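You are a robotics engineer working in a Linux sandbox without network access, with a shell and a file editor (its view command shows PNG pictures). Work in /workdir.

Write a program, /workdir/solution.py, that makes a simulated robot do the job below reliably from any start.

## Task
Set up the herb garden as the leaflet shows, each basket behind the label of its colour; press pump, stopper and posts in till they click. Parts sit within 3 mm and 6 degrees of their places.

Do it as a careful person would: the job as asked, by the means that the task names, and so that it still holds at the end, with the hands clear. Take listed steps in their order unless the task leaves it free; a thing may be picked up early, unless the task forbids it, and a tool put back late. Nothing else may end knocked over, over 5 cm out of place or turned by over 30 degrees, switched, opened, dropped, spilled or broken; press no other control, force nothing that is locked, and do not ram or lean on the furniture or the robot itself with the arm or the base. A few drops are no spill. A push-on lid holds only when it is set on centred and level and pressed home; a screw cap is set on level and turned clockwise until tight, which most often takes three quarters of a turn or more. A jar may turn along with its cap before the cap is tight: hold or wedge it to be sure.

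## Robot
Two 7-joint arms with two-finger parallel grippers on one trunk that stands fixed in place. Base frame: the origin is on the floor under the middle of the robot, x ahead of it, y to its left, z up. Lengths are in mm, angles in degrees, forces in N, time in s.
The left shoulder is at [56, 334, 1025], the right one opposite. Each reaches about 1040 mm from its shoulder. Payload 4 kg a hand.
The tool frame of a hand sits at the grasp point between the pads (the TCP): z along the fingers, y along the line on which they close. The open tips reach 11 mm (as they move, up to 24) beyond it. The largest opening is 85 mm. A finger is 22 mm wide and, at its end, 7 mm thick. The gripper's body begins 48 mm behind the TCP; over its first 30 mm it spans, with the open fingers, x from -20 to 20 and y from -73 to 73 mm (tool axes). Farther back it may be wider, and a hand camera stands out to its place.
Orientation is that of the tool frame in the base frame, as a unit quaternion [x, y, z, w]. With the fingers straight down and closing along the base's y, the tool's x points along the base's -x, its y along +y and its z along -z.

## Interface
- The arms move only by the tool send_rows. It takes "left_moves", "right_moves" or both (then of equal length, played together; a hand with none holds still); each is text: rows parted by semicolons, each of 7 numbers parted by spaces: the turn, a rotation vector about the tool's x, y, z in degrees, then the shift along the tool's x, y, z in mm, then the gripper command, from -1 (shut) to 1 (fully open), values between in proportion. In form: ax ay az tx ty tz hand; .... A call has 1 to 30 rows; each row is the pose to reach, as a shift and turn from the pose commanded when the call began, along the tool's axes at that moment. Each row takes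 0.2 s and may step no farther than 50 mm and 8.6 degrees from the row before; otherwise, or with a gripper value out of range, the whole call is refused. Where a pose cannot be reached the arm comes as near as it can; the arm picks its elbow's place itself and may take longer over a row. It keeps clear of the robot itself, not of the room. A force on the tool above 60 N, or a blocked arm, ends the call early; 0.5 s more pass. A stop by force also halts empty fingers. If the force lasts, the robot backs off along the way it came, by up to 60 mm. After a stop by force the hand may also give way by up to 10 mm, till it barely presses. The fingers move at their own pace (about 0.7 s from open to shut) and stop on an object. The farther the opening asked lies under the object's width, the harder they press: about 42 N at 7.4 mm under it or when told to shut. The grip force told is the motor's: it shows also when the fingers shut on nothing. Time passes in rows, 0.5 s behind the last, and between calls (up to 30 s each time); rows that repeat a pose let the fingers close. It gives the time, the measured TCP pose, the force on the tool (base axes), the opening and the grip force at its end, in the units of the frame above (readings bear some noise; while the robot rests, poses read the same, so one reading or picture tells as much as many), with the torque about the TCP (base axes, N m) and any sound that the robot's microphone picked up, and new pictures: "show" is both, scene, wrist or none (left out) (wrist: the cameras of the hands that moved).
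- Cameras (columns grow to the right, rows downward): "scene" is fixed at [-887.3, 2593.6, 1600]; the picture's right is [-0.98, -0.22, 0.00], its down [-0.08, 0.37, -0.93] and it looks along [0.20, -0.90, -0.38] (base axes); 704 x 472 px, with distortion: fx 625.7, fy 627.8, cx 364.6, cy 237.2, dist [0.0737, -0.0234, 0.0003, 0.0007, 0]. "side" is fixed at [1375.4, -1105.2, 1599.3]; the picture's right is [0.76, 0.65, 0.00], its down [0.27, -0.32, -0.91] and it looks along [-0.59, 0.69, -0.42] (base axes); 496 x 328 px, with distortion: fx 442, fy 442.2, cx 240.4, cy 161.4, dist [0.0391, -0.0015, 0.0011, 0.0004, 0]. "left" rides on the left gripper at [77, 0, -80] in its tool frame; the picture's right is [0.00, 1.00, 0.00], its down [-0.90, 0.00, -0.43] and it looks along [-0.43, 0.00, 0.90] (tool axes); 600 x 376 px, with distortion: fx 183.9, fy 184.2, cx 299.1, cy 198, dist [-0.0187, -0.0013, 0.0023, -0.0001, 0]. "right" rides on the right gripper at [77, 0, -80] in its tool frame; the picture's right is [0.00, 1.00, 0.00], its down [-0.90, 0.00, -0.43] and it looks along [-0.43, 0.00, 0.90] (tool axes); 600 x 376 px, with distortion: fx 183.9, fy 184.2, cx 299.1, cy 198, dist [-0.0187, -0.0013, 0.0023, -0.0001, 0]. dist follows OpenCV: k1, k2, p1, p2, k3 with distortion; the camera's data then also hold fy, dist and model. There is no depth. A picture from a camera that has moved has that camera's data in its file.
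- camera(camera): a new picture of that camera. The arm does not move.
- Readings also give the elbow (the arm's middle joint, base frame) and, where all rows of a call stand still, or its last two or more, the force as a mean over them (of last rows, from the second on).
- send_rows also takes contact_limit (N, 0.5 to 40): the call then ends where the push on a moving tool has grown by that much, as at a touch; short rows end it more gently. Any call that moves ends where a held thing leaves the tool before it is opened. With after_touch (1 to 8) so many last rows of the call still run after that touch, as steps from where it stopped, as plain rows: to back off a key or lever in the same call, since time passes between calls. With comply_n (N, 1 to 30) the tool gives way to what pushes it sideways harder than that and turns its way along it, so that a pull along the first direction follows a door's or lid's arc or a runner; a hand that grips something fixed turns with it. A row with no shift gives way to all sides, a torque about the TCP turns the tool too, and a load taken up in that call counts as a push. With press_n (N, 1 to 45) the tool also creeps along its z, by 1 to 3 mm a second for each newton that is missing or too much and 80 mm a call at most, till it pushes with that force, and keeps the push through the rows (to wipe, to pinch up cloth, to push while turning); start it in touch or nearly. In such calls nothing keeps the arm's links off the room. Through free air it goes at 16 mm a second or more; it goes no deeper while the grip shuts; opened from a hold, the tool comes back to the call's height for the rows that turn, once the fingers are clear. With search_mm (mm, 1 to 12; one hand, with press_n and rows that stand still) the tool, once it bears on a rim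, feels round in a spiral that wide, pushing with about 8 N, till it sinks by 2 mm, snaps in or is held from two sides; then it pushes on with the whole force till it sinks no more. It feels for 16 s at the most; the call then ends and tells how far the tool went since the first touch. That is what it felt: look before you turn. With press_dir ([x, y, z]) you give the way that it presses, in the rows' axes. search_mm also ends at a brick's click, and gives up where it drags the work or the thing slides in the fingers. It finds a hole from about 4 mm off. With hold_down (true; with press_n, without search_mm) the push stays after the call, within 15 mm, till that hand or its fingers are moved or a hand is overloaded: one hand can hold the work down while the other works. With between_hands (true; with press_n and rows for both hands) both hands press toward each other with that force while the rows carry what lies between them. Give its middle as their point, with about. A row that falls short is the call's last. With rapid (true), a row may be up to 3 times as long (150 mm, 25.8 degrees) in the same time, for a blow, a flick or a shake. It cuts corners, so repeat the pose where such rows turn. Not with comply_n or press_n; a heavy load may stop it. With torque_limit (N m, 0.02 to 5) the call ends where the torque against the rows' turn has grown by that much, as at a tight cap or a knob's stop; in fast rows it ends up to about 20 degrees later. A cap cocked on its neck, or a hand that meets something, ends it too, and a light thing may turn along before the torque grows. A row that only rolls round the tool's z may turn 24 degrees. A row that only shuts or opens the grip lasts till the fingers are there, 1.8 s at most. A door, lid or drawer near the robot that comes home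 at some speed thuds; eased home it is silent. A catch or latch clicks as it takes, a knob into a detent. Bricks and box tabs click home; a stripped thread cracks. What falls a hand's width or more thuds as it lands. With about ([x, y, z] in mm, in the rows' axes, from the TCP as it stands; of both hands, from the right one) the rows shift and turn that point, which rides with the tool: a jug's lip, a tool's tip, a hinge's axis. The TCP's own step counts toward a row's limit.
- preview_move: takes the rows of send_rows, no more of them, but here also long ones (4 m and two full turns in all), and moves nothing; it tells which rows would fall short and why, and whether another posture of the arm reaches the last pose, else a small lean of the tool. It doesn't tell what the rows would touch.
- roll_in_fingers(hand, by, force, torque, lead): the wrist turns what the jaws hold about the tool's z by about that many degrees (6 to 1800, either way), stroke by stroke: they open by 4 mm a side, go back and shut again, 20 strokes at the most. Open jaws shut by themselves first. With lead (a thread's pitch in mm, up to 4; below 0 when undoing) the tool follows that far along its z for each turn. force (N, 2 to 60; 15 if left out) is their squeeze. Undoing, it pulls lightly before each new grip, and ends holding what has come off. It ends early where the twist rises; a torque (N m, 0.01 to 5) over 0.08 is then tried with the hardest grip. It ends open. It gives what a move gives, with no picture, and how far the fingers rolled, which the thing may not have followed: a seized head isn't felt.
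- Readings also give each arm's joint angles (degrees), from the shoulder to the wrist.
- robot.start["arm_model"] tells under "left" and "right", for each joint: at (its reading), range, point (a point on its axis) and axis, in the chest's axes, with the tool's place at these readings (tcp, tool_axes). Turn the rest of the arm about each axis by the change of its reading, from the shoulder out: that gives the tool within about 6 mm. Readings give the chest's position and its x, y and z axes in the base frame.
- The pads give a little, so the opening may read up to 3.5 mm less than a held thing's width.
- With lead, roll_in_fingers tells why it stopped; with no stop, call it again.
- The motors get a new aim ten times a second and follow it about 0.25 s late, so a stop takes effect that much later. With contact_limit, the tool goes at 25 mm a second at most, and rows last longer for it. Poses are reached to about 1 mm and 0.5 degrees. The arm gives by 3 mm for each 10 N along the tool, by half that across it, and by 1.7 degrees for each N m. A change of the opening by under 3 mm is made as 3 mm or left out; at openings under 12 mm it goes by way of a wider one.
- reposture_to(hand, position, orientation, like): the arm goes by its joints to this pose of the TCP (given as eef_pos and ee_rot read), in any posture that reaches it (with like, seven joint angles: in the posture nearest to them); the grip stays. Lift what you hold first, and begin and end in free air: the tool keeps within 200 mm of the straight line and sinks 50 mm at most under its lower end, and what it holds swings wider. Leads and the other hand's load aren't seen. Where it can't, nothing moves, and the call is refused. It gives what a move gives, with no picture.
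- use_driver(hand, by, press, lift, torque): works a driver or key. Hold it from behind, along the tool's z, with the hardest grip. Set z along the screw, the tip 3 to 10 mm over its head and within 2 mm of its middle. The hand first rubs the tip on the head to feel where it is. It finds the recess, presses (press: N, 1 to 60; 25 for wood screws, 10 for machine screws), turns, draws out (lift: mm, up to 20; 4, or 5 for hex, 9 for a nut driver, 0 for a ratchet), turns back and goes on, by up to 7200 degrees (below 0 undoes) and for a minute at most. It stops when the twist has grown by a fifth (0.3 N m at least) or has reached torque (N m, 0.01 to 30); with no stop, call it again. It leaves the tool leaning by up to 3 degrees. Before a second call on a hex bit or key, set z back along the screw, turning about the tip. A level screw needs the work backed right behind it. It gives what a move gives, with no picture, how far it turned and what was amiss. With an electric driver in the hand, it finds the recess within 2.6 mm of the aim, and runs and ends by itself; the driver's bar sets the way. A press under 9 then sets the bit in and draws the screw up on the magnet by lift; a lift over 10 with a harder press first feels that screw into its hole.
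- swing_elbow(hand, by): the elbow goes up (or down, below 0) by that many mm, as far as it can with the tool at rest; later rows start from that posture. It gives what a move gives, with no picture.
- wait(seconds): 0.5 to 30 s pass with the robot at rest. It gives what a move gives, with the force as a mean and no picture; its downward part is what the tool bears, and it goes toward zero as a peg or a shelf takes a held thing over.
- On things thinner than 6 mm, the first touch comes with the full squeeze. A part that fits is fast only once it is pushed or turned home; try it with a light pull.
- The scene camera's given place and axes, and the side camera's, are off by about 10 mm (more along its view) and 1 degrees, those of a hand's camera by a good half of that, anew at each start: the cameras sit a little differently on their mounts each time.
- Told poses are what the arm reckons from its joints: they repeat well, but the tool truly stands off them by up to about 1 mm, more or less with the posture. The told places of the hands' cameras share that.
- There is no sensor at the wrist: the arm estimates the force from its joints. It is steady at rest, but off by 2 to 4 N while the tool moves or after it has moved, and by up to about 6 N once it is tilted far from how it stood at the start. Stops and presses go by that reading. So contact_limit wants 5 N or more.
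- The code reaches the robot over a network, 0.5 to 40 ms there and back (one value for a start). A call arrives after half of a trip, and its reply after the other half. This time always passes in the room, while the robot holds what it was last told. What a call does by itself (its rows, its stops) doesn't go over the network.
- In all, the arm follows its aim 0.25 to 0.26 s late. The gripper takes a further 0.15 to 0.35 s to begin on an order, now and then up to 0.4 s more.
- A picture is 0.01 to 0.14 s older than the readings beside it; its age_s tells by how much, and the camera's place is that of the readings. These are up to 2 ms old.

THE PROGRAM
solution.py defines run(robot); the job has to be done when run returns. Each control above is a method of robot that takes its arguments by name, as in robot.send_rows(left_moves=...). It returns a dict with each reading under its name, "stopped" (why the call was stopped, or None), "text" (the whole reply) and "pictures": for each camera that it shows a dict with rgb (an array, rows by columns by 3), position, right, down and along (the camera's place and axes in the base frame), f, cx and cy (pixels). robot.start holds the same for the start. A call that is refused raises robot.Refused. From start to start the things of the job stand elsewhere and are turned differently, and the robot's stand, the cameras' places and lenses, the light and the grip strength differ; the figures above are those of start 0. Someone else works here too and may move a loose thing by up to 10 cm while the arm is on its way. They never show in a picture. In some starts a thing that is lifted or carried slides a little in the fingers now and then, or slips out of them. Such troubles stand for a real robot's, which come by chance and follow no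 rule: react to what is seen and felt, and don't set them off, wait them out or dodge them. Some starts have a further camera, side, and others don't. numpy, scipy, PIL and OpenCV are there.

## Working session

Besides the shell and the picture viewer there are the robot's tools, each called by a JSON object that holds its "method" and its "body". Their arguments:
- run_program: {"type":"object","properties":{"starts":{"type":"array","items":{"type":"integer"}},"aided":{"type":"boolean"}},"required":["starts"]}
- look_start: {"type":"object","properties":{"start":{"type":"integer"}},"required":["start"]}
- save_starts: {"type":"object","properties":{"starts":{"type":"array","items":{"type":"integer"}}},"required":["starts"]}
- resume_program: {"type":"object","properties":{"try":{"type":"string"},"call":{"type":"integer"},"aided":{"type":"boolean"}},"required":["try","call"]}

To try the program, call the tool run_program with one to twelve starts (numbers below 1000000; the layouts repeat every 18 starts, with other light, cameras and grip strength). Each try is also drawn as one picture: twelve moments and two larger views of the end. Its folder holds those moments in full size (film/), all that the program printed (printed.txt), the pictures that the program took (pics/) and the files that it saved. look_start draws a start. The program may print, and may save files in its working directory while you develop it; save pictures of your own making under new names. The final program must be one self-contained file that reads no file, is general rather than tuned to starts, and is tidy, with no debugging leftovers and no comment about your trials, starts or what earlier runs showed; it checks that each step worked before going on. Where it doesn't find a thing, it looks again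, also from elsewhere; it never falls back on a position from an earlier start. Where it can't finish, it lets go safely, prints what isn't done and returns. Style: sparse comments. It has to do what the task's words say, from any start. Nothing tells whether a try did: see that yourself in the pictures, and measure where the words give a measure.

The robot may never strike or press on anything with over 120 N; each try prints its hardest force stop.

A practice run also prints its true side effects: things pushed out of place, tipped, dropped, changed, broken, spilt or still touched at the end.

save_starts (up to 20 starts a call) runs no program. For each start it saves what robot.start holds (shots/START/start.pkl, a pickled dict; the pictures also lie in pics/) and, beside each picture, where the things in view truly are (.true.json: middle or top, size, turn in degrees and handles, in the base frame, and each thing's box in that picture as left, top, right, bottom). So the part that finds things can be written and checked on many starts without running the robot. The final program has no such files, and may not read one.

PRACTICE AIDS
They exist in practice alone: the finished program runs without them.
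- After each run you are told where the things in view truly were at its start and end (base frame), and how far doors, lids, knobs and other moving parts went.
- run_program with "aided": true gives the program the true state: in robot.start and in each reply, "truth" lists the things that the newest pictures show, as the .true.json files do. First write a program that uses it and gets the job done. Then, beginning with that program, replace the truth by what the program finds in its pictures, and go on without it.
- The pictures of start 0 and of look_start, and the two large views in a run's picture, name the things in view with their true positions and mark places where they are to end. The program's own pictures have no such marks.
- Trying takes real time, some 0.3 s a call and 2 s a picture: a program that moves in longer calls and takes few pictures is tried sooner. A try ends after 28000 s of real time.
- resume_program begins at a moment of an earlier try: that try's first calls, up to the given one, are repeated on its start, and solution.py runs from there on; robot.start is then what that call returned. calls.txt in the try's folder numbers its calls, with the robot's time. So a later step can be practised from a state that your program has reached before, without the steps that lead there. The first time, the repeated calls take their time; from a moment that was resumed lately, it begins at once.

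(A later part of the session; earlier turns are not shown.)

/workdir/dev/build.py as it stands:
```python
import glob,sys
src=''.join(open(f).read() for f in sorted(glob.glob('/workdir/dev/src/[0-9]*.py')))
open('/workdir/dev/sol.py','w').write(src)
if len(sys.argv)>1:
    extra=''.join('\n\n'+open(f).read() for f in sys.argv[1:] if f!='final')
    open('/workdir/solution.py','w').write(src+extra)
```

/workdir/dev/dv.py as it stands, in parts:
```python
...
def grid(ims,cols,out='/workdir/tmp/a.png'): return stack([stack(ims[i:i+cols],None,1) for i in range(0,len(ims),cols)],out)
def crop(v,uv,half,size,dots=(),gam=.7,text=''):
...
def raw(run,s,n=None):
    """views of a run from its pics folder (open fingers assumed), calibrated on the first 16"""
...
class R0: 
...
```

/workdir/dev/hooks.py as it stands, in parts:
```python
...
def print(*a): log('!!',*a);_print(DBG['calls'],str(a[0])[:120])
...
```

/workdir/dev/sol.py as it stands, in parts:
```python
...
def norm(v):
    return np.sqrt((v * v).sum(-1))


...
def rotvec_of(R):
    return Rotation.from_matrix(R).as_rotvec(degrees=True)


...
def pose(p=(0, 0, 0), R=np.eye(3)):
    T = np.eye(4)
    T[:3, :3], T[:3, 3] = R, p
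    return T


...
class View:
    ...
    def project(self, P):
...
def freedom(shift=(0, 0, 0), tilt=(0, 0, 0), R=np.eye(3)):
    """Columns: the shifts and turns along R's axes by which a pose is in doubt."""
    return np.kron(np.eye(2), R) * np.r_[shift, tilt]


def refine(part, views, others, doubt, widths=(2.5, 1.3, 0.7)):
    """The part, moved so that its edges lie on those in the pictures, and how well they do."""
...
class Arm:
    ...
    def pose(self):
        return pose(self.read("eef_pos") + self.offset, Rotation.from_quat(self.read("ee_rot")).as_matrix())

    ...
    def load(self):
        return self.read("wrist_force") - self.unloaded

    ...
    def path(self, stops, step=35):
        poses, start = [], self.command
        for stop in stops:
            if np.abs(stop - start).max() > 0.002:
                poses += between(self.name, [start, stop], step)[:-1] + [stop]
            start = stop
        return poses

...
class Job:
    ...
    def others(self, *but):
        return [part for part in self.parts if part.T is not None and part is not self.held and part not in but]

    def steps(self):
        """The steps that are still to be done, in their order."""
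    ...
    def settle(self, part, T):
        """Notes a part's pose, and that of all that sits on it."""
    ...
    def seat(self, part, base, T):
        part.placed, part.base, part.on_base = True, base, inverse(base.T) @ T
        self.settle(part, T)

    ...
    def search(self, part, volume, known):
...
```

{"method": "run_program", "body": {"starts": [223,224,226,227,228,229]}}

```text
start 223: the program ran to its end; ended at 1081 s after 772 calls; force stops 0; side effects: none; picture: runs/041_start223/film.png
truly, at the start (base frame, mm): grow deck middle [742.0, 402.0, 746.0], turned 104.0 degrees; basil basket middle [765.0, -175.0, 756.0], turned -90.0 degrees; peat plug middle [834.0, -176.0, 730.0], turned 90.0 degrees; clear dome middle [565.0, 1.0, 747.0], turned 143.0 degrees; thyme basket middle [765.0, -247.0, 756.0], turned -90.0 degrees; peat plug middle [703.0, -95.0, 755.0], turned -57.0 degrees; clear dome middle [595.0, -195.0, 747.0], turned -90.0 degrees; dill basket middle [765.0, -103.0, 756.0], turned -90.0 degrees; peat plug middle [648.0, -333.0, 755.0], turned -17.0 degrees; clear dome middle [725.0, -375.0, 735.0], turned -134.0 degrees; light bar middle [570.0, 355.0, 740.0], turned -90.0 degrees; water pump middle [640.0, 280.0, 750.0], turned -90.0 degrees; filler stopper middle [631.0, 350.0, 743.0], turned 13.0 degrees; lamp post middle [760.0, -313.0, 801.0], turned -90.0 degrees; lamp post middle [685.0, -313.0, 801.0], turned -90.0 degrees
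truly, at the end (base frame, mm): grow deck middle [754.0, 84.0, 804.0], turned -90.0 degrees; basil basket middle [739.0, 148.0, 789.0], turned -74.0 degrees; peat plug middle [740.0, 85.0, 792.0], turned 116.0 degrees; clear dome middle [739.0, 148.0, 819.0], turned 142.0 degrees; thyme basket middle [740.0, 84.0, 789.0], turned -31.0 degrees; peat plug middle [739.0, 148.0, 792.0], turned -42.0 degrees; clear dome middle [741.0, 84.0, 819.0], turned -91.0 degrees; dill basket middle [739.0, 20.0, 789.0], turned -76.0 degrees; peat plug middle [740.0, 20.0, 792.0], turned 108.0 degrees; clear dome middle [739.0, 20.0, 819.0], turned -166.0 degrees; light bar middle [753.0, 84.0, 908.0], turned 90.0 degrees; water pump middle [777.0, 85.0, 756.0], turned -90.0 degrees; filler stopper middle [783.0, 20.0, 807.0], turned -1.0 degrees; lamp post middle [754.0, 204.0, 848.0], turned -45.0 degrees; lamp post middle [754.0, -34.0, 848.0], turned -60.0 degrees
plug: the plug has gone
The herb garden is set up.

start 224: the program ran to its end; ended at 859 s after 628 calls; force stops 0; side effects: none; picture: runs/041_start224/film.png
truly, at the start (base frame, mm): grow deck middle [781.0, 348.0, 745.0], turned 94.0 degrees; basil basket middle [765.0, -275.0, 756.0], turned -90.0 degrees; peat plug middle [671.0, -237.0, 755.0], turned 148.0 degrees; clear dome middle [562.0, 5.0, 747.0], turned 51.0 degrees; thyme basket middle [765.0, -347.0, 756.0], turned -90.0 degrees; peat plug middle [847.0, -151.0, 743.0], turned 95.0 degrees; clear dome middle [618.0, -338.0, 747.0], turned 23.0 degrees; dill basket middle [785.0, -216.0, 756.0], turned 177.0 degrees; peat plug middle [606.0, -484.0, 743.0], turned -178.0 degrees; clear dome middle [627.0, -413.0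, 747.0], turned 66.0 degrees; light bar middle [639.0, 352.0, 740.0], turned -93.0 degrees; water pump middle [670.0, 92.0, 745.0], turned 65.0 degrees; filler stopper middle [597.0, 65.0, 743.0], turned -176.0 degrees; lamp post middle [760.0, -413.0, 801.0], turned -90.0 degrees; lamp post middle [685.0, -413.0, 801.0], turned -90.0 degrees; garden board middle [670.0, -15.0, 735.0], turned -90.0 degrees
truly, at the end (base frame, mm): grow deck middle [754.0, -15.0, 804.0], turned -90.0 degrees; basil basket middle [740.0, 49.0, 789.0], turned -89.0 degrees; peat plug middle [739.0, -15.0, 792.0], turned 148.0 degrees; clear dome middle [739.0, 49.0, 819.0], turned 36.0 degrees; thyme basket middle [740.0, -15.0, 789.0], turned -44.0 degrees; peat plug middle [739.0, -79.0, 792.0], turned 125.0 degrees; clear dome middle [739.0, -14.0, 819.0], turned 67.0 degrees; dill basket middle [739.0, -78.0, 789.0], turned 161.0 degrees; peat plug middle [740.0, 49.0, 792.0], turned -135.0 degrees; clear dome middle [739.0, -78.0, 819.0], turned 155.0 degrees; light bar middle [753.0, -16.0, 908.0], turned 90.0 degrees; water pump middle [777.0, -15.0, 756.0], turned 90.0 degrees; filler stopper middle [782.0, -79.0, 807.0], turned 170.0 degrees; lamp post middle [754.0, -134.0, 848.0], turned -75.0 degrees; lamp post middle [754.0, 104.0, 848.0], turned -60.0 degrees
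The herb garden is set up.

start 226: the program ran to its end; ended at 832 s after 639 calls; force stops 0; side effects: none; picture: runs/041_start226/film.png
truly, at the start (base frame, mm): grow deck middle [740.0, 315.0, 746.0], turned -90.0 degrees; basil basket middle [765.0, -225.0, 756.0], turned -90.0 degrees; peat plug middle [822.0, -150.0, 743.0], turned 25.0 degrees; clear dome middle [581.0, 100.0, 747.0], turned -62.0 degrees; thyme basket middle [765.0, -297.0, 756.0], turned -90.0 degrees; peat plug middle [654.0, -195.0, 755.0], turned -177.0 degrees; clear dome middle [595.0, -245.0, 747.0], turned -90.0 degrees; dill basket middle [765.0, -153.0, 756.0], turned -90.0 degrees; peat plug middle [613.0, -413.0, 743.0], turned 168.0 degrees; clear dome middle [595.0, -325.0, 747.0], turned -90.0 degrees; light bar middle [570.0, 305.0, 740.0], turned -90.0 degrees; water pump middle [647.0, 324.0, 745.0], turned 175.0 degrees; filler stopper middle [654.0, 371.0, 743.0], turned -177.0 degrees; lamp post middle [760.0, -363.0, 801.0], turned -90.0 degrees; lamp post middle [685.0, -363.0, 801.0], turned -90.0 degrees; garden board middle [670.0, 35.0, 735.0], turned -90.0 degrees
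truly, at the end (base frame, mm): grow deck middle [754.0, 35.0, 804.0], turned -89.0 degrees; basil basket middle [740.0, 97.0, 789.0], turned -75.0 degrees; peat plug middle [740.0, -30.0, 792.0], turned 11.0 degrees; clear dome middle [740.0, 96.0, 819.0], turned -61.0 degrees; thyme basket middle [740.0, 35.0, 789.0], turned -29.0 degrees; peat plug middle [739.0, 98.0, 792.0], turned -159.0 degrees; clear dome middle [740.0, 34.0, 819.0], turned -89.0 degrees; dill basket middle [740.0, -30.0, 789.0], turned -90.0 degrees; peat plug middle [740.0, 35.0, 792.0], turned -146.0 degrees; clear dome middle [741.0, -29.0, 819.0], turned -30.0 degrees; light bar middle [754.0, 35.0, 908.0], turned -90.0 degrees; water pump middle [777.0, 35.0, 756.0], turned 90.0 degrees; filler stopper middle [784.0, -29.0, 807.0], turned 168.0 degrees; lamp post middle [754.0, 154.0, 848.0], turned -60.0 degrees; lamp post middle [754.0, -84.0, 848.0], turned -75.0 degrees
dome: it has left the fingers
The herb garden is set up.

start 227: the program ran to its end; ended at 880 s after 655 calls; force stops 0; side effects: none; picture: runs/041_start227/film.png
truly, at the start (base frame, mm): grow deck middle [737.0, 197.0, 746.0], turned -92.0 degrees; basil basket middle [765.0, -325.0, 756.0], turned -90.0 degrees; peat plug middle [652.0, -284.0, 755.0], turned 50.0 degrees; clear dome middle [519.0, -159.0, 743.0], turned -70.0 degrees; thyme basket middle [765.0, -397.0, 756.0], turned -90.0 degrees; peat plug middle [850.0, -296.0, 743.0], turned -118.0 degrees; clear dome middle [634.0, -505.0, 744.0], turned -170.0 degrees; dill basket middle [765.0, -253.0, 756.0], turned -90.0 degrees; peat plug middle [705.0, -426.0, 755.0], turned -116.0 degrees; clear dome middle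 [723.0, -523.0, 735.0], turned 38.0 degrees; light bar middle [570.0, 205.0, 740.0], turned -90.0 degrees; water pump middle [632.0, 304.0, 745.0], turned -139.0 degrees; filler stopper middle [555.0, 37.0, 743.0], turned 49.0 degrees; lamp post middle [760.0, -463.0, 801.0], turned -90.0 degrees; lamp post middle [685.0, -463.0, 801.0], turned -90.0 degrees; garden board middle [670.0, -65.0, 735.0], turned -90.0 degrees
truly, at the end (base frame, mm): grow deck middle [753.0, -66.0, 804.0], turned -90.0 degrees; basil basket middle [739.0, -2.0, 789.0], turned -59.0 degrees; peat plug middle [739.0, -1.0, 792.0], turned 78.0 degrees; clear dome middle [740.0, -65.0, 819.0], turned 6.0 degrees; thyme basket middle [740.0, -66.0, 789.0], turned -45.0 degrees; peat plug middle [740.0, -64.0, 793.0], turned -103.0 degrees; clear dome middle [739.0, -1.0, 819.0], turned -74.0 degrees; dill basket middle [739.0, -129.0, 789.0], turned -90.0 degrees; peat plug middle [739.0, -128.0, 792.0], turned -27.0 degrees; clear dome middle [740.0, -128.0, 819.0], turned 174.0 degrees; light bar middle [753.0, -64.0, 908.0], turned -90.0 degrees; water pump middle [777.0, -65.0, 756.0], turned 90.0 degrees; filler stopper middle [782.0, -130.0, 807.0], turned 34.0 degrees; lamp post middle [754.0, -184.0, 848.0], turned -60.0 degrees; lamp post middle [754.0, 54.0, 848.0], turned -46.0 degrees
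pump: it found no way there; nothing moved
dome: it has left the fingers
The herb garden is set up.

start 228: the program ran to its end; ended at 777 s after 585 calls; force stops 0; side effects: none; picture: runs/041_start228/film.png
truly, at the start (base frame, mm): grow deck middle [765.0, 284.0, 746.0], turned -117.0 degrees; basil basket middle [765.0, -325.0, 756.0], turned -90.0 degrees; peat plug middle [846.0, -218.0, 743.0], turned -127.0 degrees; clear dome middle [543.0, -423.0, 747.0], turned -83.0 degrees; thyme basket middle [765.0, -397.0, 756.0], turned -90.0 degrees; peat plug middle [660.0, -288.0, 755.0], turned 180.0 degrees; clear dome middle [581.0, -341.0, 747.0], turned 81.0 degrees; dill basket middle [765.0, -253.0, 756.0], turned -90.0 degrees; peat plug middle [699.0, -423.0, 755.0], turned -45.0 degrees; clear dome middle [695.0, -531.0, 735.0], turned 2.0 degrees; light bar middle [539.0, 242.0, 740.0], turned 81.0 degrees; water pump middle [577.0, -108.0, 745.0], turned 15.0 degrees; filler stopper middle [639.0, 122.0, 743.0], turned 12.0 degrees; lamp post middle [760.0, -463.0, 801.0], turned -90.0 degrees; lamp post middle [685.0, -463.0, 801.0], turned -90.0 degrees; garden board middle [670.0, -65.0, 735.0], turned -90.0 degrees
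truly, at the end (base frame, mm): grow deck middle [753.0, -65.0, 804.0], turned -90.0 degrees; basil basket middle [739.0, -1.0, 789.0], turned -59.0 degrees; peat plug middle [740.0, -129.0, 792.0], turned -111.0 degrees; clear dome middle [740.0, -65.0, 819.0], turned -25.0 degrees; thyme basket middle [740.0, -65.0, 789.0], turned -47.0 degrees; peat plug middle [739.0, -1.0, 792.0], turned -149.0 degrees; clear dome middle [739.0, -1.0, 819.0], turned 156.0 degrees; dill basket middle [740.0, -130.0, 789.0], turned -89.0 degrees; peat plug middle [740.0, -65.0, 792.0], turned 31.0 degrees; clear dome middle [740.0, -130.0, 819.0], turned 91.0 degrees; light bar middle [753.0, -65.0, 908.0], turned 90.0 degrees; water pump middle [777.0, -65.0, 756.0], turned 90.0 degrees; filler stopper middle [782.0, -129.0, 807.0], turned -17.0 degrees; lamp post middle [754.0, -184.0, 848.0], turned -61.0 degrees; lamp post middle [754.0, 54.0, 848.0], turned -46.0 degrees
The herb garden is set up.

start 229: the program ran to its end; ended at 872 s after 652 calls; force stops 0; side effects: none; picture: runs/041_start229/film.png
truly, at the start (base frame, mm): grow deck middle [740.0, 415.0, 746.0], turned -90.0 degrees; basil basket middle [765.0, -125.0, 756.0], turned -90.0 degrees; peat plug middle [859.0, -45.0, 743.0], turned 57.0 degrees; clear dome middle [567.0, 120.0, 747.0], turned -137.0 degrees; thyme basket middle [765.0, -197.0, 756.0], turned -90.0 degrees; peat plug middle [703.0, -105.0, 755.0], turned -66.0 degrees; clear dome middle [620.0, -142.0, 747.0], turned 148.0 degrees; dill basket middle [765.0, -53.0, 756.0], turned -90.0 degrees; peat plug middle [673.0, -319.0, 730.0], turned 1.0 degrees; clear dome middle [576.0, -236.0, 747.0],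 turned -34.0 degrees; light bar middle [566.0, 494.0, 740.0], turned 95.0 degrees; water pump middle [634.0, 367.0, 745.0], turned -85.0 degrees; filler stopper middle [590.0, 292.0, 743.0], turned -60.0 degrees; lamp post middle [760.0, -263.0, 801.0], turned -90.0 degrees; lamp post middle [685.0, -263.0, 801.0], turned -90.0 degrees; garden board middle [670.0, 135.0, 735.0], turned -90.0 degrees
truly, at the end (base frame, mm): grow deck middle [754.0, 135.0, 804.0], turned -90.0 degrees; basil basket middle [741.0, 199.0, 789.0], turned -77.0 degrees; peat plug middle [740.0, 135.0, 792.0], turned 73.0 degrees; clear dome middle [741.0, 198.0, 819.0], turned -152.0 degrees; thyme basket middle [740.0, 134.0, 789.0], turned -30.0 degrees; peat plug middle [741.0, 198.0, 792.0], turned -51.0 degrees; clear dome middle [741.0, 134.0, 819.0], turned 146.0 degrees; dill basket middle [740.0, 71.0, 789.0], turned -91.0 degrees; peat plug middle [740.0, 71.0, 792.0], turned 150.0 degrees; clear dome middle [740.0, 71.0, 819.0], turned -19.0 degrees; light bar middle [754.0, 134.0, 908.0], turned -90.0 degrees; water pump middle [777.0, 135.0, 756.0], turned 90.0 degrees; filler stopper middle [783.0, 71.0, 807.0], turned -90.0 degrees; lamp post middle [754.0, 16.0, 848.0], turned -60.0 degrees; lamp post middle [754.0, 254.0, 848.0], turned -45.0 degrees
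The herb garden is set up.
```

```bash
cd /workdir && cmp solution.py dev/final_v1.py && echo same; ls runs/041_start226 runs/041_start226/film | head -40; cat dev/t_acc.py | head -60
```

```text
same
runs/041_start226:
calls.txt
film
film.png
pics
printed.txt
solution.py

runs/041_start226/film:
00_0s.png
01_26s.png
02_52s.png
03_123s.png
04_158s.png
05_199s.png
06_253s.png
07_315s.png
08_390s.png
09_535s.png
10_673s.png
11_832s.png
import re,glob,collections,numpy as np,sys
np.set_printoptions(precision=2,suppress=True,linewidth=200)
D=collections.defaultdict(list);P=[]
for f in glob.glob('/workdir/runs/%s_start*/log.txt'%sys.argv[1]):
    L=open(f).read().split('\n');last=None;inh=None
    for l in L:
        m=re.search(r'down left (\S+) xy \[(.*?)\] load \[(.*?)\]',l)
        if m: last=[float(m[1]),*map(float,m[2].split()),*map(float,m[3].split())]
        if 'picked' in l and last: P.append(last)
        m=re.search(r'inhand \[(.*?)\]',l)
        if m: inh=list(map(float,m[1].split()))
        m=re.search(r'CONFIRM (?:\w+ )?(\w+) True \[(.*?)\]',l)
        if m and last and inh: D[m[1]].append(last+list(map(float,m[2].split()))+inh)
P=np.array(P);print('pick',len(P),P.mean(0),P.std(0))
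for k,v in D.items():
    v=np.array(v);print(k,len(v),'left,dx,dy,load3,confirm3,inhand3');print('  ',v.mean(0));print('  ',v.std(0));print('   corr x',np.corrcoef(v.T)[6],'\n   corr y',np.corrcoef(v.T)[7])
```

View /workdir/runs/041_start226/film.png

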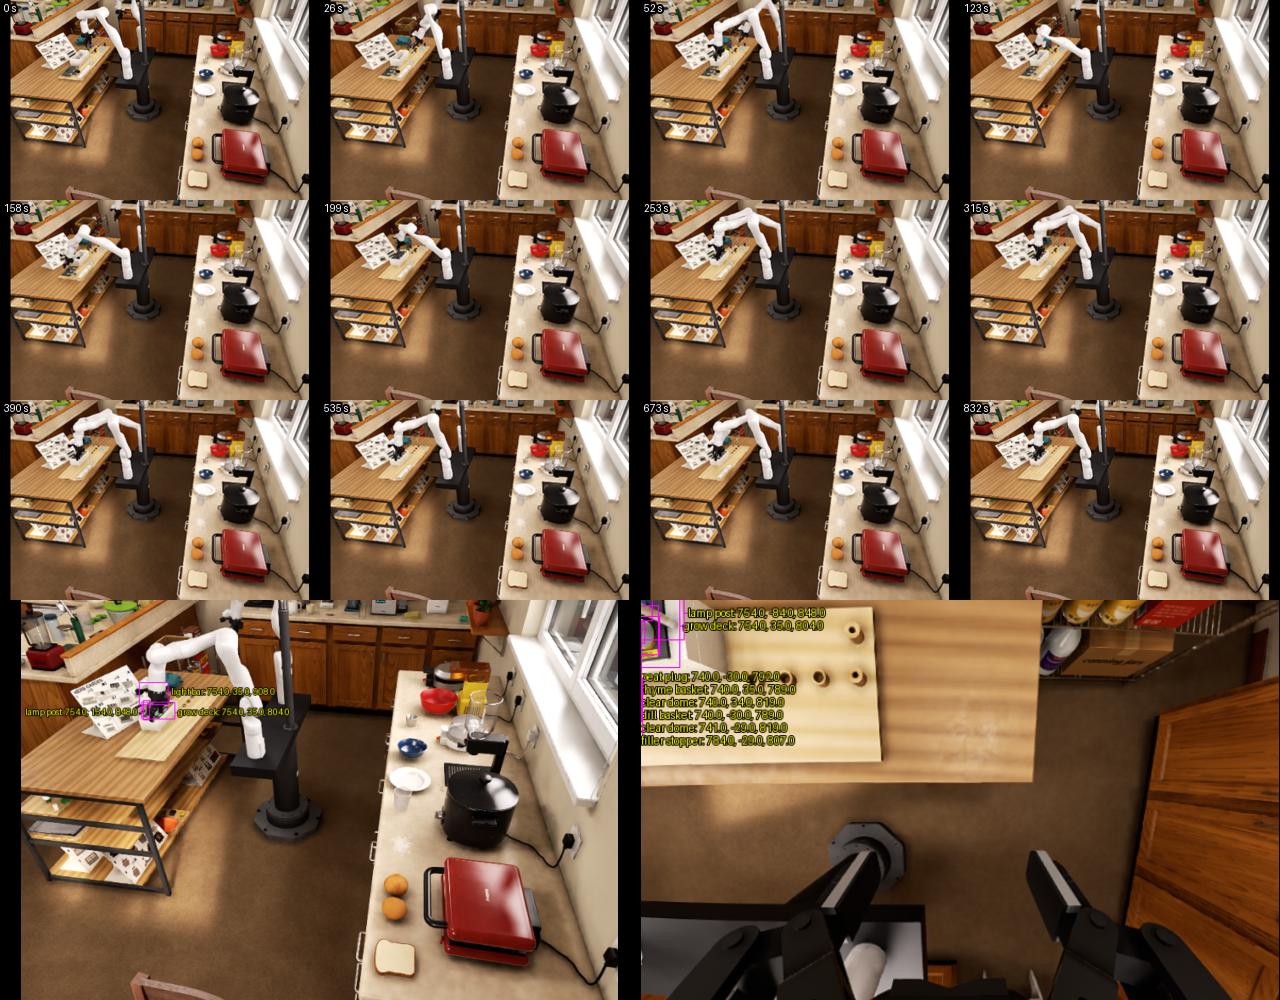

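```bash
cd /workdir && cat dev/dv.py && cat dev/t_z.py && cat dev/hooks.py && ls runs/041_start226/pics | wc -l && ls runs/041_start226/pics | tail -8 && sed -n '1,3p' runs/041_start226/calls.txt | cut -c1-300; cat runs/041_start226/printed.txt
```

```text
import sys,os,pickle,glob,time;sys.path.insert(0,'/workdir/dev')
os.system('python /workdir/dev/build.py')
from sol import *
import sol
from PIL import Image
np.set_printoptions(suppress=True,linewidth=170,precision=2)
_L,_X,_k=pickle.load(open('/workdir/tmp/fing3.pkl','rb'));CAL=dict(zip(_k,_X))
def mkview(c,s,hand=None,w=None):
    v=View(c,hand or c['hand'],w or c['width']);v.truth=c.get('truth');v.tag=c.get('tag')
    if (s,v.hand) in CAL: v.mount(CAL[s,v.hand])
    return v
def views(run,s): return [mkview(c,s) for c in pickle.load(open(f'/workdir/runs/{run:03d}_start{s}/views.pkl','rb'))]
KIND={'garden tank':'tank','water pump':'pump','grow deck':'deck','filler stopper':'stopper','basil basket':'basket','thyme basket':'basket','dill basket':'basket','peat plug':'plug','clear dome':'dome','lamp post':'post','light bar':'bar','garden board':'board'}
COL={'basil basket':'green','thyme basket':'purple','dill basket':'yellow'}
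def tpose(t):
    k=KIND[t['name']];R=turn(Z*(t['yaw']+90));c=vec(*t['centre'])
    if k=='board': return pose((c[0],c[1],720),R)
    if k=='pump' and 80<t['tilt']<100: R=R@turn(-90*Y)
    T=pose(c-R@SHAPES[k].centre,R)
    if t['tilt']==0: T[2,3]=t['foot_top_z'][0]
    return T
def stack(ims,out=None,ax=0):
    o=1-ax;w=max(i.shape[o] for i in ims);pad=lambda i:[(0,3),(0,w-i.shape[1]),(0,0)] if ax==0 else [(0,w-i.shape[0]),(0,3),(0,0)]
    im=np.concatenate([np.pad(i,pad(i)) for i in ims],ax)
    if out: Image.fromarray(im).save(out)
    return im
def grid(ims,cols,out='/workdir/tmp/a.png'): return stack([stack(ims[i:i+cols],None,1) for i in range(0,len(ims),cols)],out)
def crop(v,uv,half,size,dots=(),gam=.7,text=''):
    S=size/(2*half);g=(np.arange(size)+.5)/S-half
    mx,my=np.meshgrid((uv[0]+g).astype(np.float32),(uv[1]+g).astype(np.float32))
    im=cv2.remap(v.rgb,mx,my,cv2.INTER_CUBIC);im=np.ascontiguousarray((255*(im/255)**gam).astype(np.uint8))
    for pts,col in dots:
        for p in pts:
            q=((p-uv+half)*S-.5)
            if abs(q).max()<5000: cv2.circle(im,(int(q[0]*16),int(q[1]*16)),16,col,-1,cv2.LINE_AA,4)
    if text: cv2.putText(im,text,(2,12),0,.42,(255,0,0))
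    return im
def overlay(v,kind,T,size=300,text='',step=None):
    sh=SHAPES[kind];P,t,o=own_edges(sh,to_local(T,v.eye),step or max(2.5,sh.radius/15));P=to_world(T,P);k=~v.behind_fingers(P)
    uv=v.project(P);h=v.project(to_world(T,sh.hull));c=(h.min(0)+h.max(0))/2
    return crop(v,c,min(np.ptp(h,axis=0).max()*.6+3,300),size,[(uv[k&(o!=0)],(255,0,0)),(uv[k&(o==0)],(0,255,255))],text=text)
def overlay(v,kind,T,size=300,text='',step=None,others=()):
    sh=SHAPES[kind];P,t,o,_=own_edges(sh,to_local(T,v.eye),step or max(2.5,sh.radius/15));P=to_world(T,P);k=v.sees(P,others)
    uv=v.project(P);h=v.project(to_world(T,sh.hull));c=(h.min(0)+h.max(0))/2
    return crop(v,c,min(np.ptp(h,axis=0).max()*.6+3,300),size,[(uv[k&(o!=0)],(255,0,0)),(uv[k&(o==0)],(0,255,255))],text=text)
def scene(V):
    tr={}
    for v in V:
        for t in v.truth or []: tr[(t['name'],tuple(t['centre']))]=t
    out=[]
    for t in tr.values():
        if t['name'] in KIND:
            p=Part(KIND[t['name']],COL.get(t['name']),tpose(t));p.truth=t;out.append(p)
    return out
def balance(V,S=None):
    for h in HANDS:
        W=[v for v in V if v.hand==h]
        if W:
            g=board_gain(W)
            for v in W: v.gain=g;v.likenesses={}
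SURV=[(9,s) for s in(0,1,3,4,7,8,11,13,15,17)]
def pics(run,s):
    out=[]
    C=pickle.load(open(f'/workdir/runs/{run:03d}_start{s}/pics.pkl','rb'));last={c['hand']:c for c in C}
    for c in C:
        c['mount'],c['gain']=last[c['hand']]['mount'],last[c['hand']]['gain']
        c['rgb']=cv2.imdecode(c['jpg'],1);v=View(c,c['hand'],c['width']);v.mount(c['mount']);v.gain=c['gain']
        v.truth,v.tag,v.call=c['truth'],c['tag'],c['call'];v.parts=[Part(*p) for p in c['parts']]
        v.held=c['held'] and Part(c['held'][0],c['held'][1],v.tool@inverse(c['held'][2]));out.append(v)
    return out
import json,resource
def rss(): return resource.getrusage(resource.RUSAGE_SELF).ru_maxrss//1024
def raw(run,s,n=None):
    """views of a run from its pics folder (open fingers assumed), calibrated on the first 16"""
    out=[]
    for f in sorted(glob.glob(f'/workdir/runs/{run:03d}_start{s}/pics/*t.png'),key=lambda f:int(os.path.basename(f).split('_')[0])):
        if os.path.basename(f).startswith('000'): continue
        c=json.load(open(f[:-3]+'json'));c['rgb']=np.array(Image.open(f));v=View(c,'left' if 'left' in f else 'right',85.2);v.file=f;v.truth=None;out.append(v)
        if len(out)==n: break
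    for h in HANDS:
        own=[v for v in out[:16] if v.hand==h];m,g=mount_error(own),board_gain(own)
        for v in out:
            if v.hand==h: v.mount(m);v.gain=g
    return out
class R0: 
    start={f'{h}_{k}':v for h in HANDS for k,v in (('eef_pos',[0,0,0]),('ee_rot',[0,0,0,1]))}
def surv(s):
    out=[]
    for c in pickle.load(open(f'/workdir/tmp/surv/{s}.pkl','rb')):
        v=View(c,c['hand'],c['width']);v.tool,v.camera,v.truth=c['tool'],c['camera'],c['truth'];out.append(v)
    balance(out)
    for h in HANDS:
        b=washed_out([v for v in out if v.hand==h])
        for v in out:
            if v.hand==h: v.blind=b
    return out
ALL=sorted(int(f[:-4]) for f in os.listdir('/workdir/tmp/surv'))
from dv import *
def mkjob(v,surveys=2):
    j=Job(R0);j.surveys=surveys
    for q in v.parts:
        next(p for p in j.parts if (p.kind,p.colour)==(q.kind,q.colour) and p.T is None).T=q.T
    for s in j.steps():
        for p in j.others():
            if (p.kind,p.colour)==s[:2] and not p.placed and (s.base.placed or s.base is j.tank) and misplacement(p,s.base.T@s.seat)<4: j.seat(p,s.base,p.T);break
    return j
if __name__=='__main__':
    V=pics(38,105);v=V[-1];j=mkjob(v)
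    bar=[p for p in j.parts if p.kind=='bar'][0];s=j.steps()[0];goal=s.base.T@s.seat
    print(bar.T,j.tank.T,[t for t in v.truth if t['name']=='light bar'])
    G,w,q=grasps('bar')
    for T in (bar.T,goal):
        c,_=stances('bar',T,G,w,j.others(bar));print(np.isfinite(c).sum(1),c.min(1))
    P=resting_places(bar,j.others(bar));print(len(P))
    c0,_=stances('bar',bar.T,G,w,j.others(bar));c1,_=stances('bar',goal,G,w,j.others(bar))
    for T in P:
        c,_=stances('bar',T,G,w,j.others(bar));print(T[:3,3],T[2,:3],T[:3,1],np.isfinite(c).sum(1),(c+c0).min(),(c+c1).min())
    grid([V[-14].rgb,V[-13].rgb],2)
import pickle, time, traceback
np.set_printoptions(suppress=True, precision=1, linewidth=250)
KIND={'garden tank':'tank','water pump':'pump','grow deck':'deck','filler stopper':'stopper','basil basket':'basket','thyme basket':'basket','dill basket':'basket','peat plug':'plug','clear dome':'dome','lamp post':'post','light bar':'bar','garden board':'board'}
DBG=dict(calls=0,pics=[],truth=[],t0=time.time(),job=None)
_print=print;LOG=open('log.txt','w')
def log(*a): _print('[%d p%d %ds]'%(DBG['calls'],len(DBG['pics']),time.time()-DBG['t0']),*a,flush=True,file=LOG)
def print(*a): log('!!',*a);_print(DBG['calls'],str(a[0])[:120])
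def terr(part):
    c=[t for t in DBG['truth'] if KIND.get(t['name'])==part.kind]
    if not c or part.T is None: return ''
    t=min(c,key=lambda t:norm(part.centre-t['centre']))
    return 'err%s tilt %.0f/%d'%(part.centre-t['centre'],angle(part.T[:3,2],Z),t['tilt'])+('' if part.kind in ROUND else ' yaw %.1f/%d'%(np.degrees(np.arctan2(-part.T[0,1],part.T[1,1]))-90,t['yaw']))
class Spy:
    def __init__(s,r): s.r=r;s.start=r.start;s.Refused=r.Refused
    def __getattr__(s,n):
        def call(**k):
            DBG['calls']+=1
            try: rep=getattr(s.r,n)(**k)
            except s.Refused as e: log('REFUSED',n,e);raise
            if n=='camera':
                DBG['truth']=rep.get('truth') or [];DBG['last']=dict(rep['pictures'][k['camera']],hand=k['camera'],truth=DBG['truth'],call=DBG['calls'])
            elif n=='preview_move':
                if 'short' in rep['text']: log('   preview',rep['text'][-170:])
            elif n=='reposture_to': log('   reposture',k['hand'],np.round(k['like']),'->',np.round(rep[k['hand']+'_joint angles']),rep['stopped'] or '')
            elif (rep.get('stopped') and ('contact_limit' not in k or 'passed its limit' in rep['stopped'] or 'left the' in rep['stopped'])) or rep.get('heard'): log('   stop',rep.get('stopped'),'heard',rep.get('heard'))
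            return rep
        return call
def wrap(cls,name,after):
    f=getattr(cls,name)
    def g(*a,**k):
        r=f(*a,**k);after(r,*a);return r
    setattr(cls,name,g)
_refine=refine
def refine(*a,**k):
    r=_refine(*a,**k);DBG.setdefault('fits',[]).append(r);del DBG['fits'][:-12];return r
def sc(n=1): return ' '.join('%s %.2f/%d'%(f.kind,f.score,f.count) for f in DBG['fits'][-n:])
def onview(v,arm):
    j=DBG['job'];c=DBG['last'];c['jpg']=cv2.imencode('.png',c.pop('rgb'))[1]
    c.update(width=v.opening,mount=arm.mount,gain=arm.gain,tag=traceback.extract_stack()[-3].name,parts=[(p.kind,p.colour,p.T) for p in j.others()],held=j.held and (j.held.kind,j.held.colour,j.grasp))
    DBG['pics'].append(c)
def dsc(h,T): return 'tilt%d tw%d d%d'%(angle(T[:3,2],-Z)*np.sign(T[2,0]+.01),twist_of(h,T)[0],norm(wrist_of(h,T)))
def rel(p): return to_local(p.base.T,p.T[:3,3]) if p.placed else 'NOT PLACED'
wrap(Arm,'view',onview)
wrap(Arm,'feel_down',lambda r,a,T,*_:log('   down left %.1f xy'%r,(a.pose[:3,3]-T[:3,3])[:2],'load',a.load,'w %.1f'%a.opening,'STOP' if a.reply['stopped'] else ''))
def stockerr(j):
    T={(t['name'],tuple(t['centre'])):t for c in DBG['pics'][-16:] for t in c['truth']}.values();out=[]
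    for p in j.others(j.board):
        e=[norm(p.centre-t['centre']) for t in T if KIND.get(t['name'])==p.kind]
        if e and min(e)>4: out.append('OFF %s %s %.0f'%(p.name,p.centre,min(e)))
    return out
def onsend(r,a,*_):
    if traceback.extract_stack()[-3].name=='press': log('   bear',a.load,a.pose[:3,3],a.command[:3,3]-a.pose[:3,3],np.round(a.read('wrist_torque')*100),(r or '')[30:70])
wrap(Arm,'send',onsend)
wrap(Arm,'press',lambda r,a,*_:log('   eased',r,a.load,a.pose[:3,3]))
def thand(p,v):
    c=[t for t in DBG['truth'] if KIND.get(t['name'])==p.kind]
    if not c: return ''
    t=min(c,key=lambda t:norm(p.centre-t['centre']))
    return 'TRUE%s tilt %d/%.0f'%((vec(*t['centre'])-p.centre)@v.tool[:3,:3],t['tilt'],angle(p.T[:3,2],Z))
wrap(Arm,'grip',lambda r,a,o:log('    grip %.1f: %.1f f %.1f'%(o,a.opening,a.read('grip_force'))) if traceback.extract_stack()[-3].name=='pinch' and a.aim<DBG.get('aim',99) and not DBG.update(aim=a.aim) else DBG.update(aim=a.aim))
wrap(Job,'take_stock',lambda r,j,v:log('stock',[p.name+' LOST' for p in j.parts if p.T is None],stockerr(j),'steps left',len(j.steps()),{h:(a.mount,a.gain,a.blind) for h,a in j.arms.items()} if j.surveys==1 else ''))
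wrap(Job,'inspect',lambda r,j,a,p:log('INSPECT',p.name,a,p.centre,terr(p),sc()))
wrap(Job,'pick',lambda r,j,a,p,l:log('  picked c%.0f'%l.cost,dsc(a.name,l.pick),'last' if l.last else 'STAGE','w %.1f/%.1f f %.1f'%(a.opening,l.width,a.read('grip_force')),np.round(a.read('joint angles')).astype(int),sc()))
def onhand(r,j,v):
    d=inverse(v.tool)@r.T;e=inverse(j.grasp);F=DBG['fits']
    log('  inhand',to_world(d,r.shape.centre)-to_world(e,r.shape.centre),rotvec_of(d[:3,:3]@e[:3,:3].T),'%.2f'%F[-4].score,'SLID %.2f'%r.score if any(r is f for f in F[-3:]) else '',thand(j.held.at(v.tool@e),v))
wrap(Job,'in_hand',onhand)
wrap(Job,'aim_over',lambda r,j,a,l,s:log('  over',dsc(a.name,r),np.round(a.read('joint angles')).astype(int),*((sc(1+(s.base.kind!='tank')+(s.base.kind=='basket')),terr(s.base)) if l.last else ())))
def onconf(r,j,a,p,s,*_):
    f=DBG['fits'][-1];g=s.base.T@s.seat
    log('  CONFIRM',p.name,p.placed,f.centre-p.at(g).centre,'mis %.1f'%misplacement(f,g),sc(),terr(f))
wrap(Job,'confirm',onconf)
_init=Job.__init__
def _i(j,r): _init(j,r);DBG['job']=j
Job.__init__=_i
ATTEMPTS=9
_run=run
def run(robot):
    try: _run(Spy(robot))
    finally:
        pickle.dump(DBG['pics'],open('pics.pkl','wb'));log('end cpu %.0f rss %d'%(time.process_time(),__import__('resource').getrusage(0).ru_maxrss//1024))
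272
675_right.json
675_right.png
678_right.json
678_right.png
681_right.json
681_right.png
684_right.json
684_right.png
1 3.2 s send_rows
2 6.3 s send_rows
3 12.4 s reposture_to
dome: it has left the fingers
The herb garden is set up.
```

```bash
cd /workdir/dev && cat > t_end.py <<'EOF'
from dv import *
def final(run,s,y0,show=False):
    V=raw(run,s);W=V[-16:]
    j=Job(R0);j.settle(j.tank,pose((754,y0,732)))
    while j.steps():
        st=j.steps()[0];p=next(p for p in j.parts if (p.kind,p.colour)==st[:2] and not p.placed);j.seat(p,st.base,st.base.T@st.seat)
    for _ in range(2): j.settle(j.tank,refine(j.tank,W,j.others(j.tank),freedom((3,3,1.5),Z),(2,1,.7)).T)
    print('tank',j.tank.T[:3,3],rotvec_of(j.tank.T[:3,:3]))
    for p in j.parts:
        if p.kind in('deck','basket','dome','stopper','bar'):
            f=refine(p,W,j.others(p),freedom((2,2,.5),(.3,.3,1)),(1.3,.7,.7))
            print(p.name,(f.centre-p.centre),'%.2f/%d'%(f.score,f.count))
    return V,j
if __name__=='__main__':
    V,j=final(41,226,35)
    d=[p for p in j.parts if p.kind=='dome' and p.T[1,3]>80][0]
    N=sorted(V[-120:],key=lambda v:norm(v.eye-d.centre))
    idx=[i for i,v in enumerate(V) if norm(v.eye-d.centre)<260];print([(i,os.path.basename(V[i].file)) for i in idx])
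    grid([crop(V[i],V[i].project(d.centre),45,240,text=os.path.basename(V[i].file)) for i in idx[-30:]],6)
EOF
time python t_end.py
```

```text
tank [754.79  34.31 731.38] [0.   0.   0.06]
deck [-0.31 -0.11 -0.27] 0.45/3199
bar [-0.53  0.56  0.79] 0.72/1768
green basket [0. 0. 0.] 0.00/0
purple basket [0. 0. 0.] 0.00/0
yellow basket [0. 0. 0.] 0.00/0
stopper [ 0.86 -0.13  0.05] 0.61/259
dome [ 1.07 -2.28  0.23] 0.71/613
dome [ 0.3  -0.51  0.34] 0.77/605
dome [ 0.82 -0.33  0.45] 0.78/614
[(4, '025_left.png'), (17, '076_left.png'), (19, '089_left.png'), (20, '111_left.png'), (22, '117_left.png'), (23, '126_left.png'), (24, '136_left.png'), (25, '139_left.png'), (26, '142_left.png'), (29, '157_left.png'), (33, '192_right.png'), (34, '202_right.png'), (35, '206_right.png'), (39, '223_right.png'), (40, '233_right.png'), (41, '236_right.png'), (45, '253_right.png'), (46, '263_right.png'), (47, '266_right.png'), (48, '269_right.png'), (51, '283_right.png'), (52, '293_right.png'), (53, '296_right.png'), (57, '321_right.png'), (58, '331_right.png'), (59, '334_right.png'), (61, '340_right.png'), (63, '359_right.png'), (64, '369_right.png'), (66, '377_left.png'), (68, '384_left.png'), (69, '391_left.png'), (70, '400_left.png'), (71, '404_left.png'), (75, '433_left.png'), (76, '442_left.png'), (77, '445_left.png'), (81, '468_right.png'), (86, '492_left.png'), (99, '535_right.png'), (103, '552_right.png'), (108, '599_right.png'), (109, '602_right.png'), (113, '618_right.png')]
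real	0m18.308s
user	0m18.288s
sys	0m0.597s
```

View /workdir/tmp/a.png

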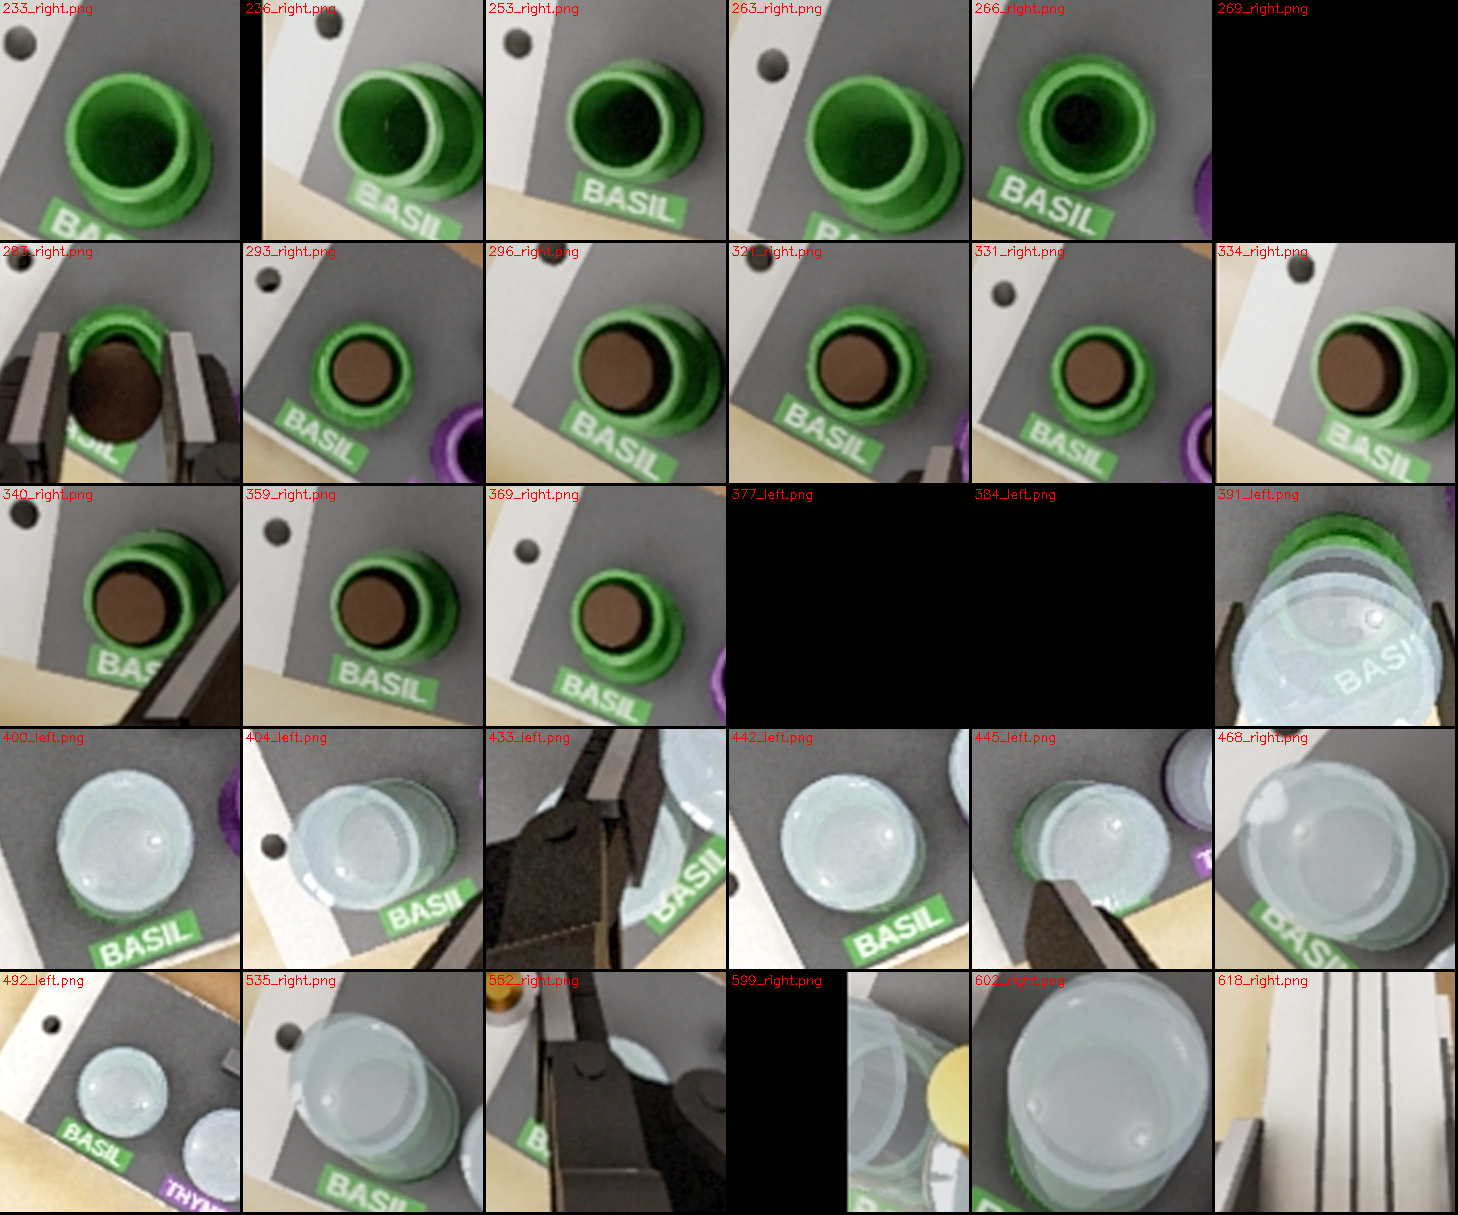

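```bash
cd /workdir && head -24 runs/041_start227/calls.txt; grep -n -i "refus\|found no" runs/041_start*/calls.txt | head; grep -h "REFUSED" runs/0{33,35,36,37,38,39,40}_start*/log.txt | cut -c1-150 | head -20; grep -h "reposture" runs/040_start*/log.txt | head -20
```

```text
1 3.2 s send_rows
2 7.1 s send_rows
3 10.1 s send_rows
4 11.4 s send_rows
5 17.4 s reposture_to
6 20.5 s send_rows
7 23.2 s send_rows
8 28.5 s reposture_to
9 28.5 s preview_move
10 30.5 s send_rows
11 30.6 s camera
12 30.6 s preview_move
13 33.0 s send_rows
14 33.0 s camera
15 33.1 s preview_move
16 35.2 s send_rows
17 35.3 s camera
18 35.3 s preview_move
19 37.2 s send_rows
20 37.3 s camera
21 37.3 s preview_move
22 40.0 s send_rows
23 40.1 s camera
24 40.1 s preview_move
[3 p0 10s]    reposture left [-50.  30. -35.  90.  35.  55.  17.] -> [-74.  16. -49.  95.   7.  61.  24.] 
[6 p0 23s]    reposture right [-50.  30. -35.  90.  35.  55.  17.] -> [-73.  17. -49.  94.   7.  61.  24.] 
[3 p0 7s]    reposture left [-50.  30. -35.  90.  35.  55.  17.] -> [-73.  17. -50.  94.   7.  61.  24.] 
[6 p0 20s]    reposture right [-50.  30. -35.  90.  35.  55.  17.] -> [-74.  16. -49.  95.   6.  61.  25.] 
[3 p0 10s]    reposture left [-50.  30. -35.  90.  35.  55.  17.] -> [-73.  17. -49.  94.   7.  61.  24.] 
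[6 p0 19s]    reposture right [-50.  30. -35.  90.  35.  55.  17.] -> [-73.  17. -49.  94.   7.  61.  24.] 
[3 p0 10s]    reposture left [-50.  30. -35.  90.  35.  55.  17.] -> [-73.  16. -48.  94.   6.  62.  25.] 
[6 p0 19s]    reposture right [-50.  30. -35.  90.  35.  55.  17.] -> [-73.  17. -49.  94.   7.  61.  24.] 
[207 p42 506s]    reposture right [ 21.  30. -35.  90.  35.  55. -84.] -> [ 18.  19. -26.  87.  39.  70. -84.] 
[3 p0 11s]    reposture left [-50.  30. -35.  90.  35.  55.  17.] -> [-73.  16. -49.  94.   7.  61.  24.] 
[6 p0 22s]    reposture right [-50.  30. -35.  90.  35.  55.  17.] -> [-73.  16. -48.  94.   6.  61.  25.] 
[632 p122 1205s]    reposture left [ 14.  30. -35.  90.  35.  55. -47.] -> [ -0.  12. -36.  98.  32.  49. -50.] 
[3 p0 10s]    reposture left [-50.  30. -35.  90.  35.  55.  17.] -> [-73.  16. -49.  95.   6.  61.  24.] 
[6 p0 21s]    reposture right [-50.  30. -35.  90.  35.  55.  17.] -> [-73.  16. -49.  94.   7.  61.  24.] 
```

```bash
cd /workdir && grep -h "CONFIRM" runs/040_start*/log.txt | sed 's/^\[[^]]*\] *//' | awk '{print}' | cut -c1-90 | grep -v "stopper\|pump" | python -c "
import sys,re,numpy as np,collections
D=collections.defaultdict(list)
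for l in sys.stdin:
    m=re.search(r'CONFIRM (?:\w+ )?(\w+) (True|False) \[(.*?)\]',l)
    if m: D[m[1]].append(list(map(float,m[3].split())))
for k,v in D.items():
    v=np.array(v);print(k,len(v),np.sort(np.hypot(v[:,0],v[:,1])).round(1))
"
```

```text
deck 6 [0.3 0.5 0.8 0.8 0.9 1. ]
basket 18 [0.1 0.1 0.1 0.2 0.3 0.4 0.4 0.5 0.5 0.5 0.6 0.6 0.6 0.7 0.7 0.9 0.9 1.5]
plug 18 [0.1 0.1 0.1 0.1 0.2 0.3 0.3 0.3 0.4 0.4 0.5 0.5 0.5 0.6 0.7 0.8 0.8 0.9]
dome 18 [0.1 0.1 0.2 0.2 0.3 0.4 0.6 0.6 0.6 0.6 0.6 0.6 0.7 0.7 0.7 0.8 0.9 1. ]
bar 6 [0.2 0.4 0.6 0.7 0.7 0.8]
```

{"method": "save_starts", "body": {"starts": [227]}}

```text
shots/227: start.pkl, pics/000_scene.true.json, pics/000_right.true.json, pics/000_left.true.json, pics/000_side.true.json
```

```bash
cd /workdir && python -c "
import pickle,glob,numpy as np
np.set_printoptions(suppress=True,precision=0,linewidth=200)
rows=[]
for f in glob.glob('shots/*/start.pkl'):
    s=pickle.load(open(f,'rb'));n=int(f.split('/')[1])
    rows.append((n,s['left_joint angles'],s['right_joint angles'],s['left_eef_pos'],s['right_eef_pos']))
rows.sort()
L=np.array([r[1] for r in rows]);R=np.array([r[2] for r in rows])
print(len(rows));print(L.min(0),L.max(0));print(R.min(0),R.max(0))
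for r in rows:
    if r[0]==227 or abs(r[1][2])>100 or abs(r[2][2])>100: print(r[0],*map(np.array,r[1:]))
"
```

```text
79
[ -44.   13.  -80.   48.  -33.   72. -157.] [ 40.  45.  69.  92.  43.  97. 162.]
[ -54.    5.  -92.   68.  -35.   72. -153.] [ 42.  40.  68.  99.  40.  91. 151.]
227 [ 13.  25. -29.  81.  12.  77. 138.] [-44.  32. -81.  88.  32.  86. 143.] [ 452.   85. 1031.] [ 456. -297. 1059.]
```

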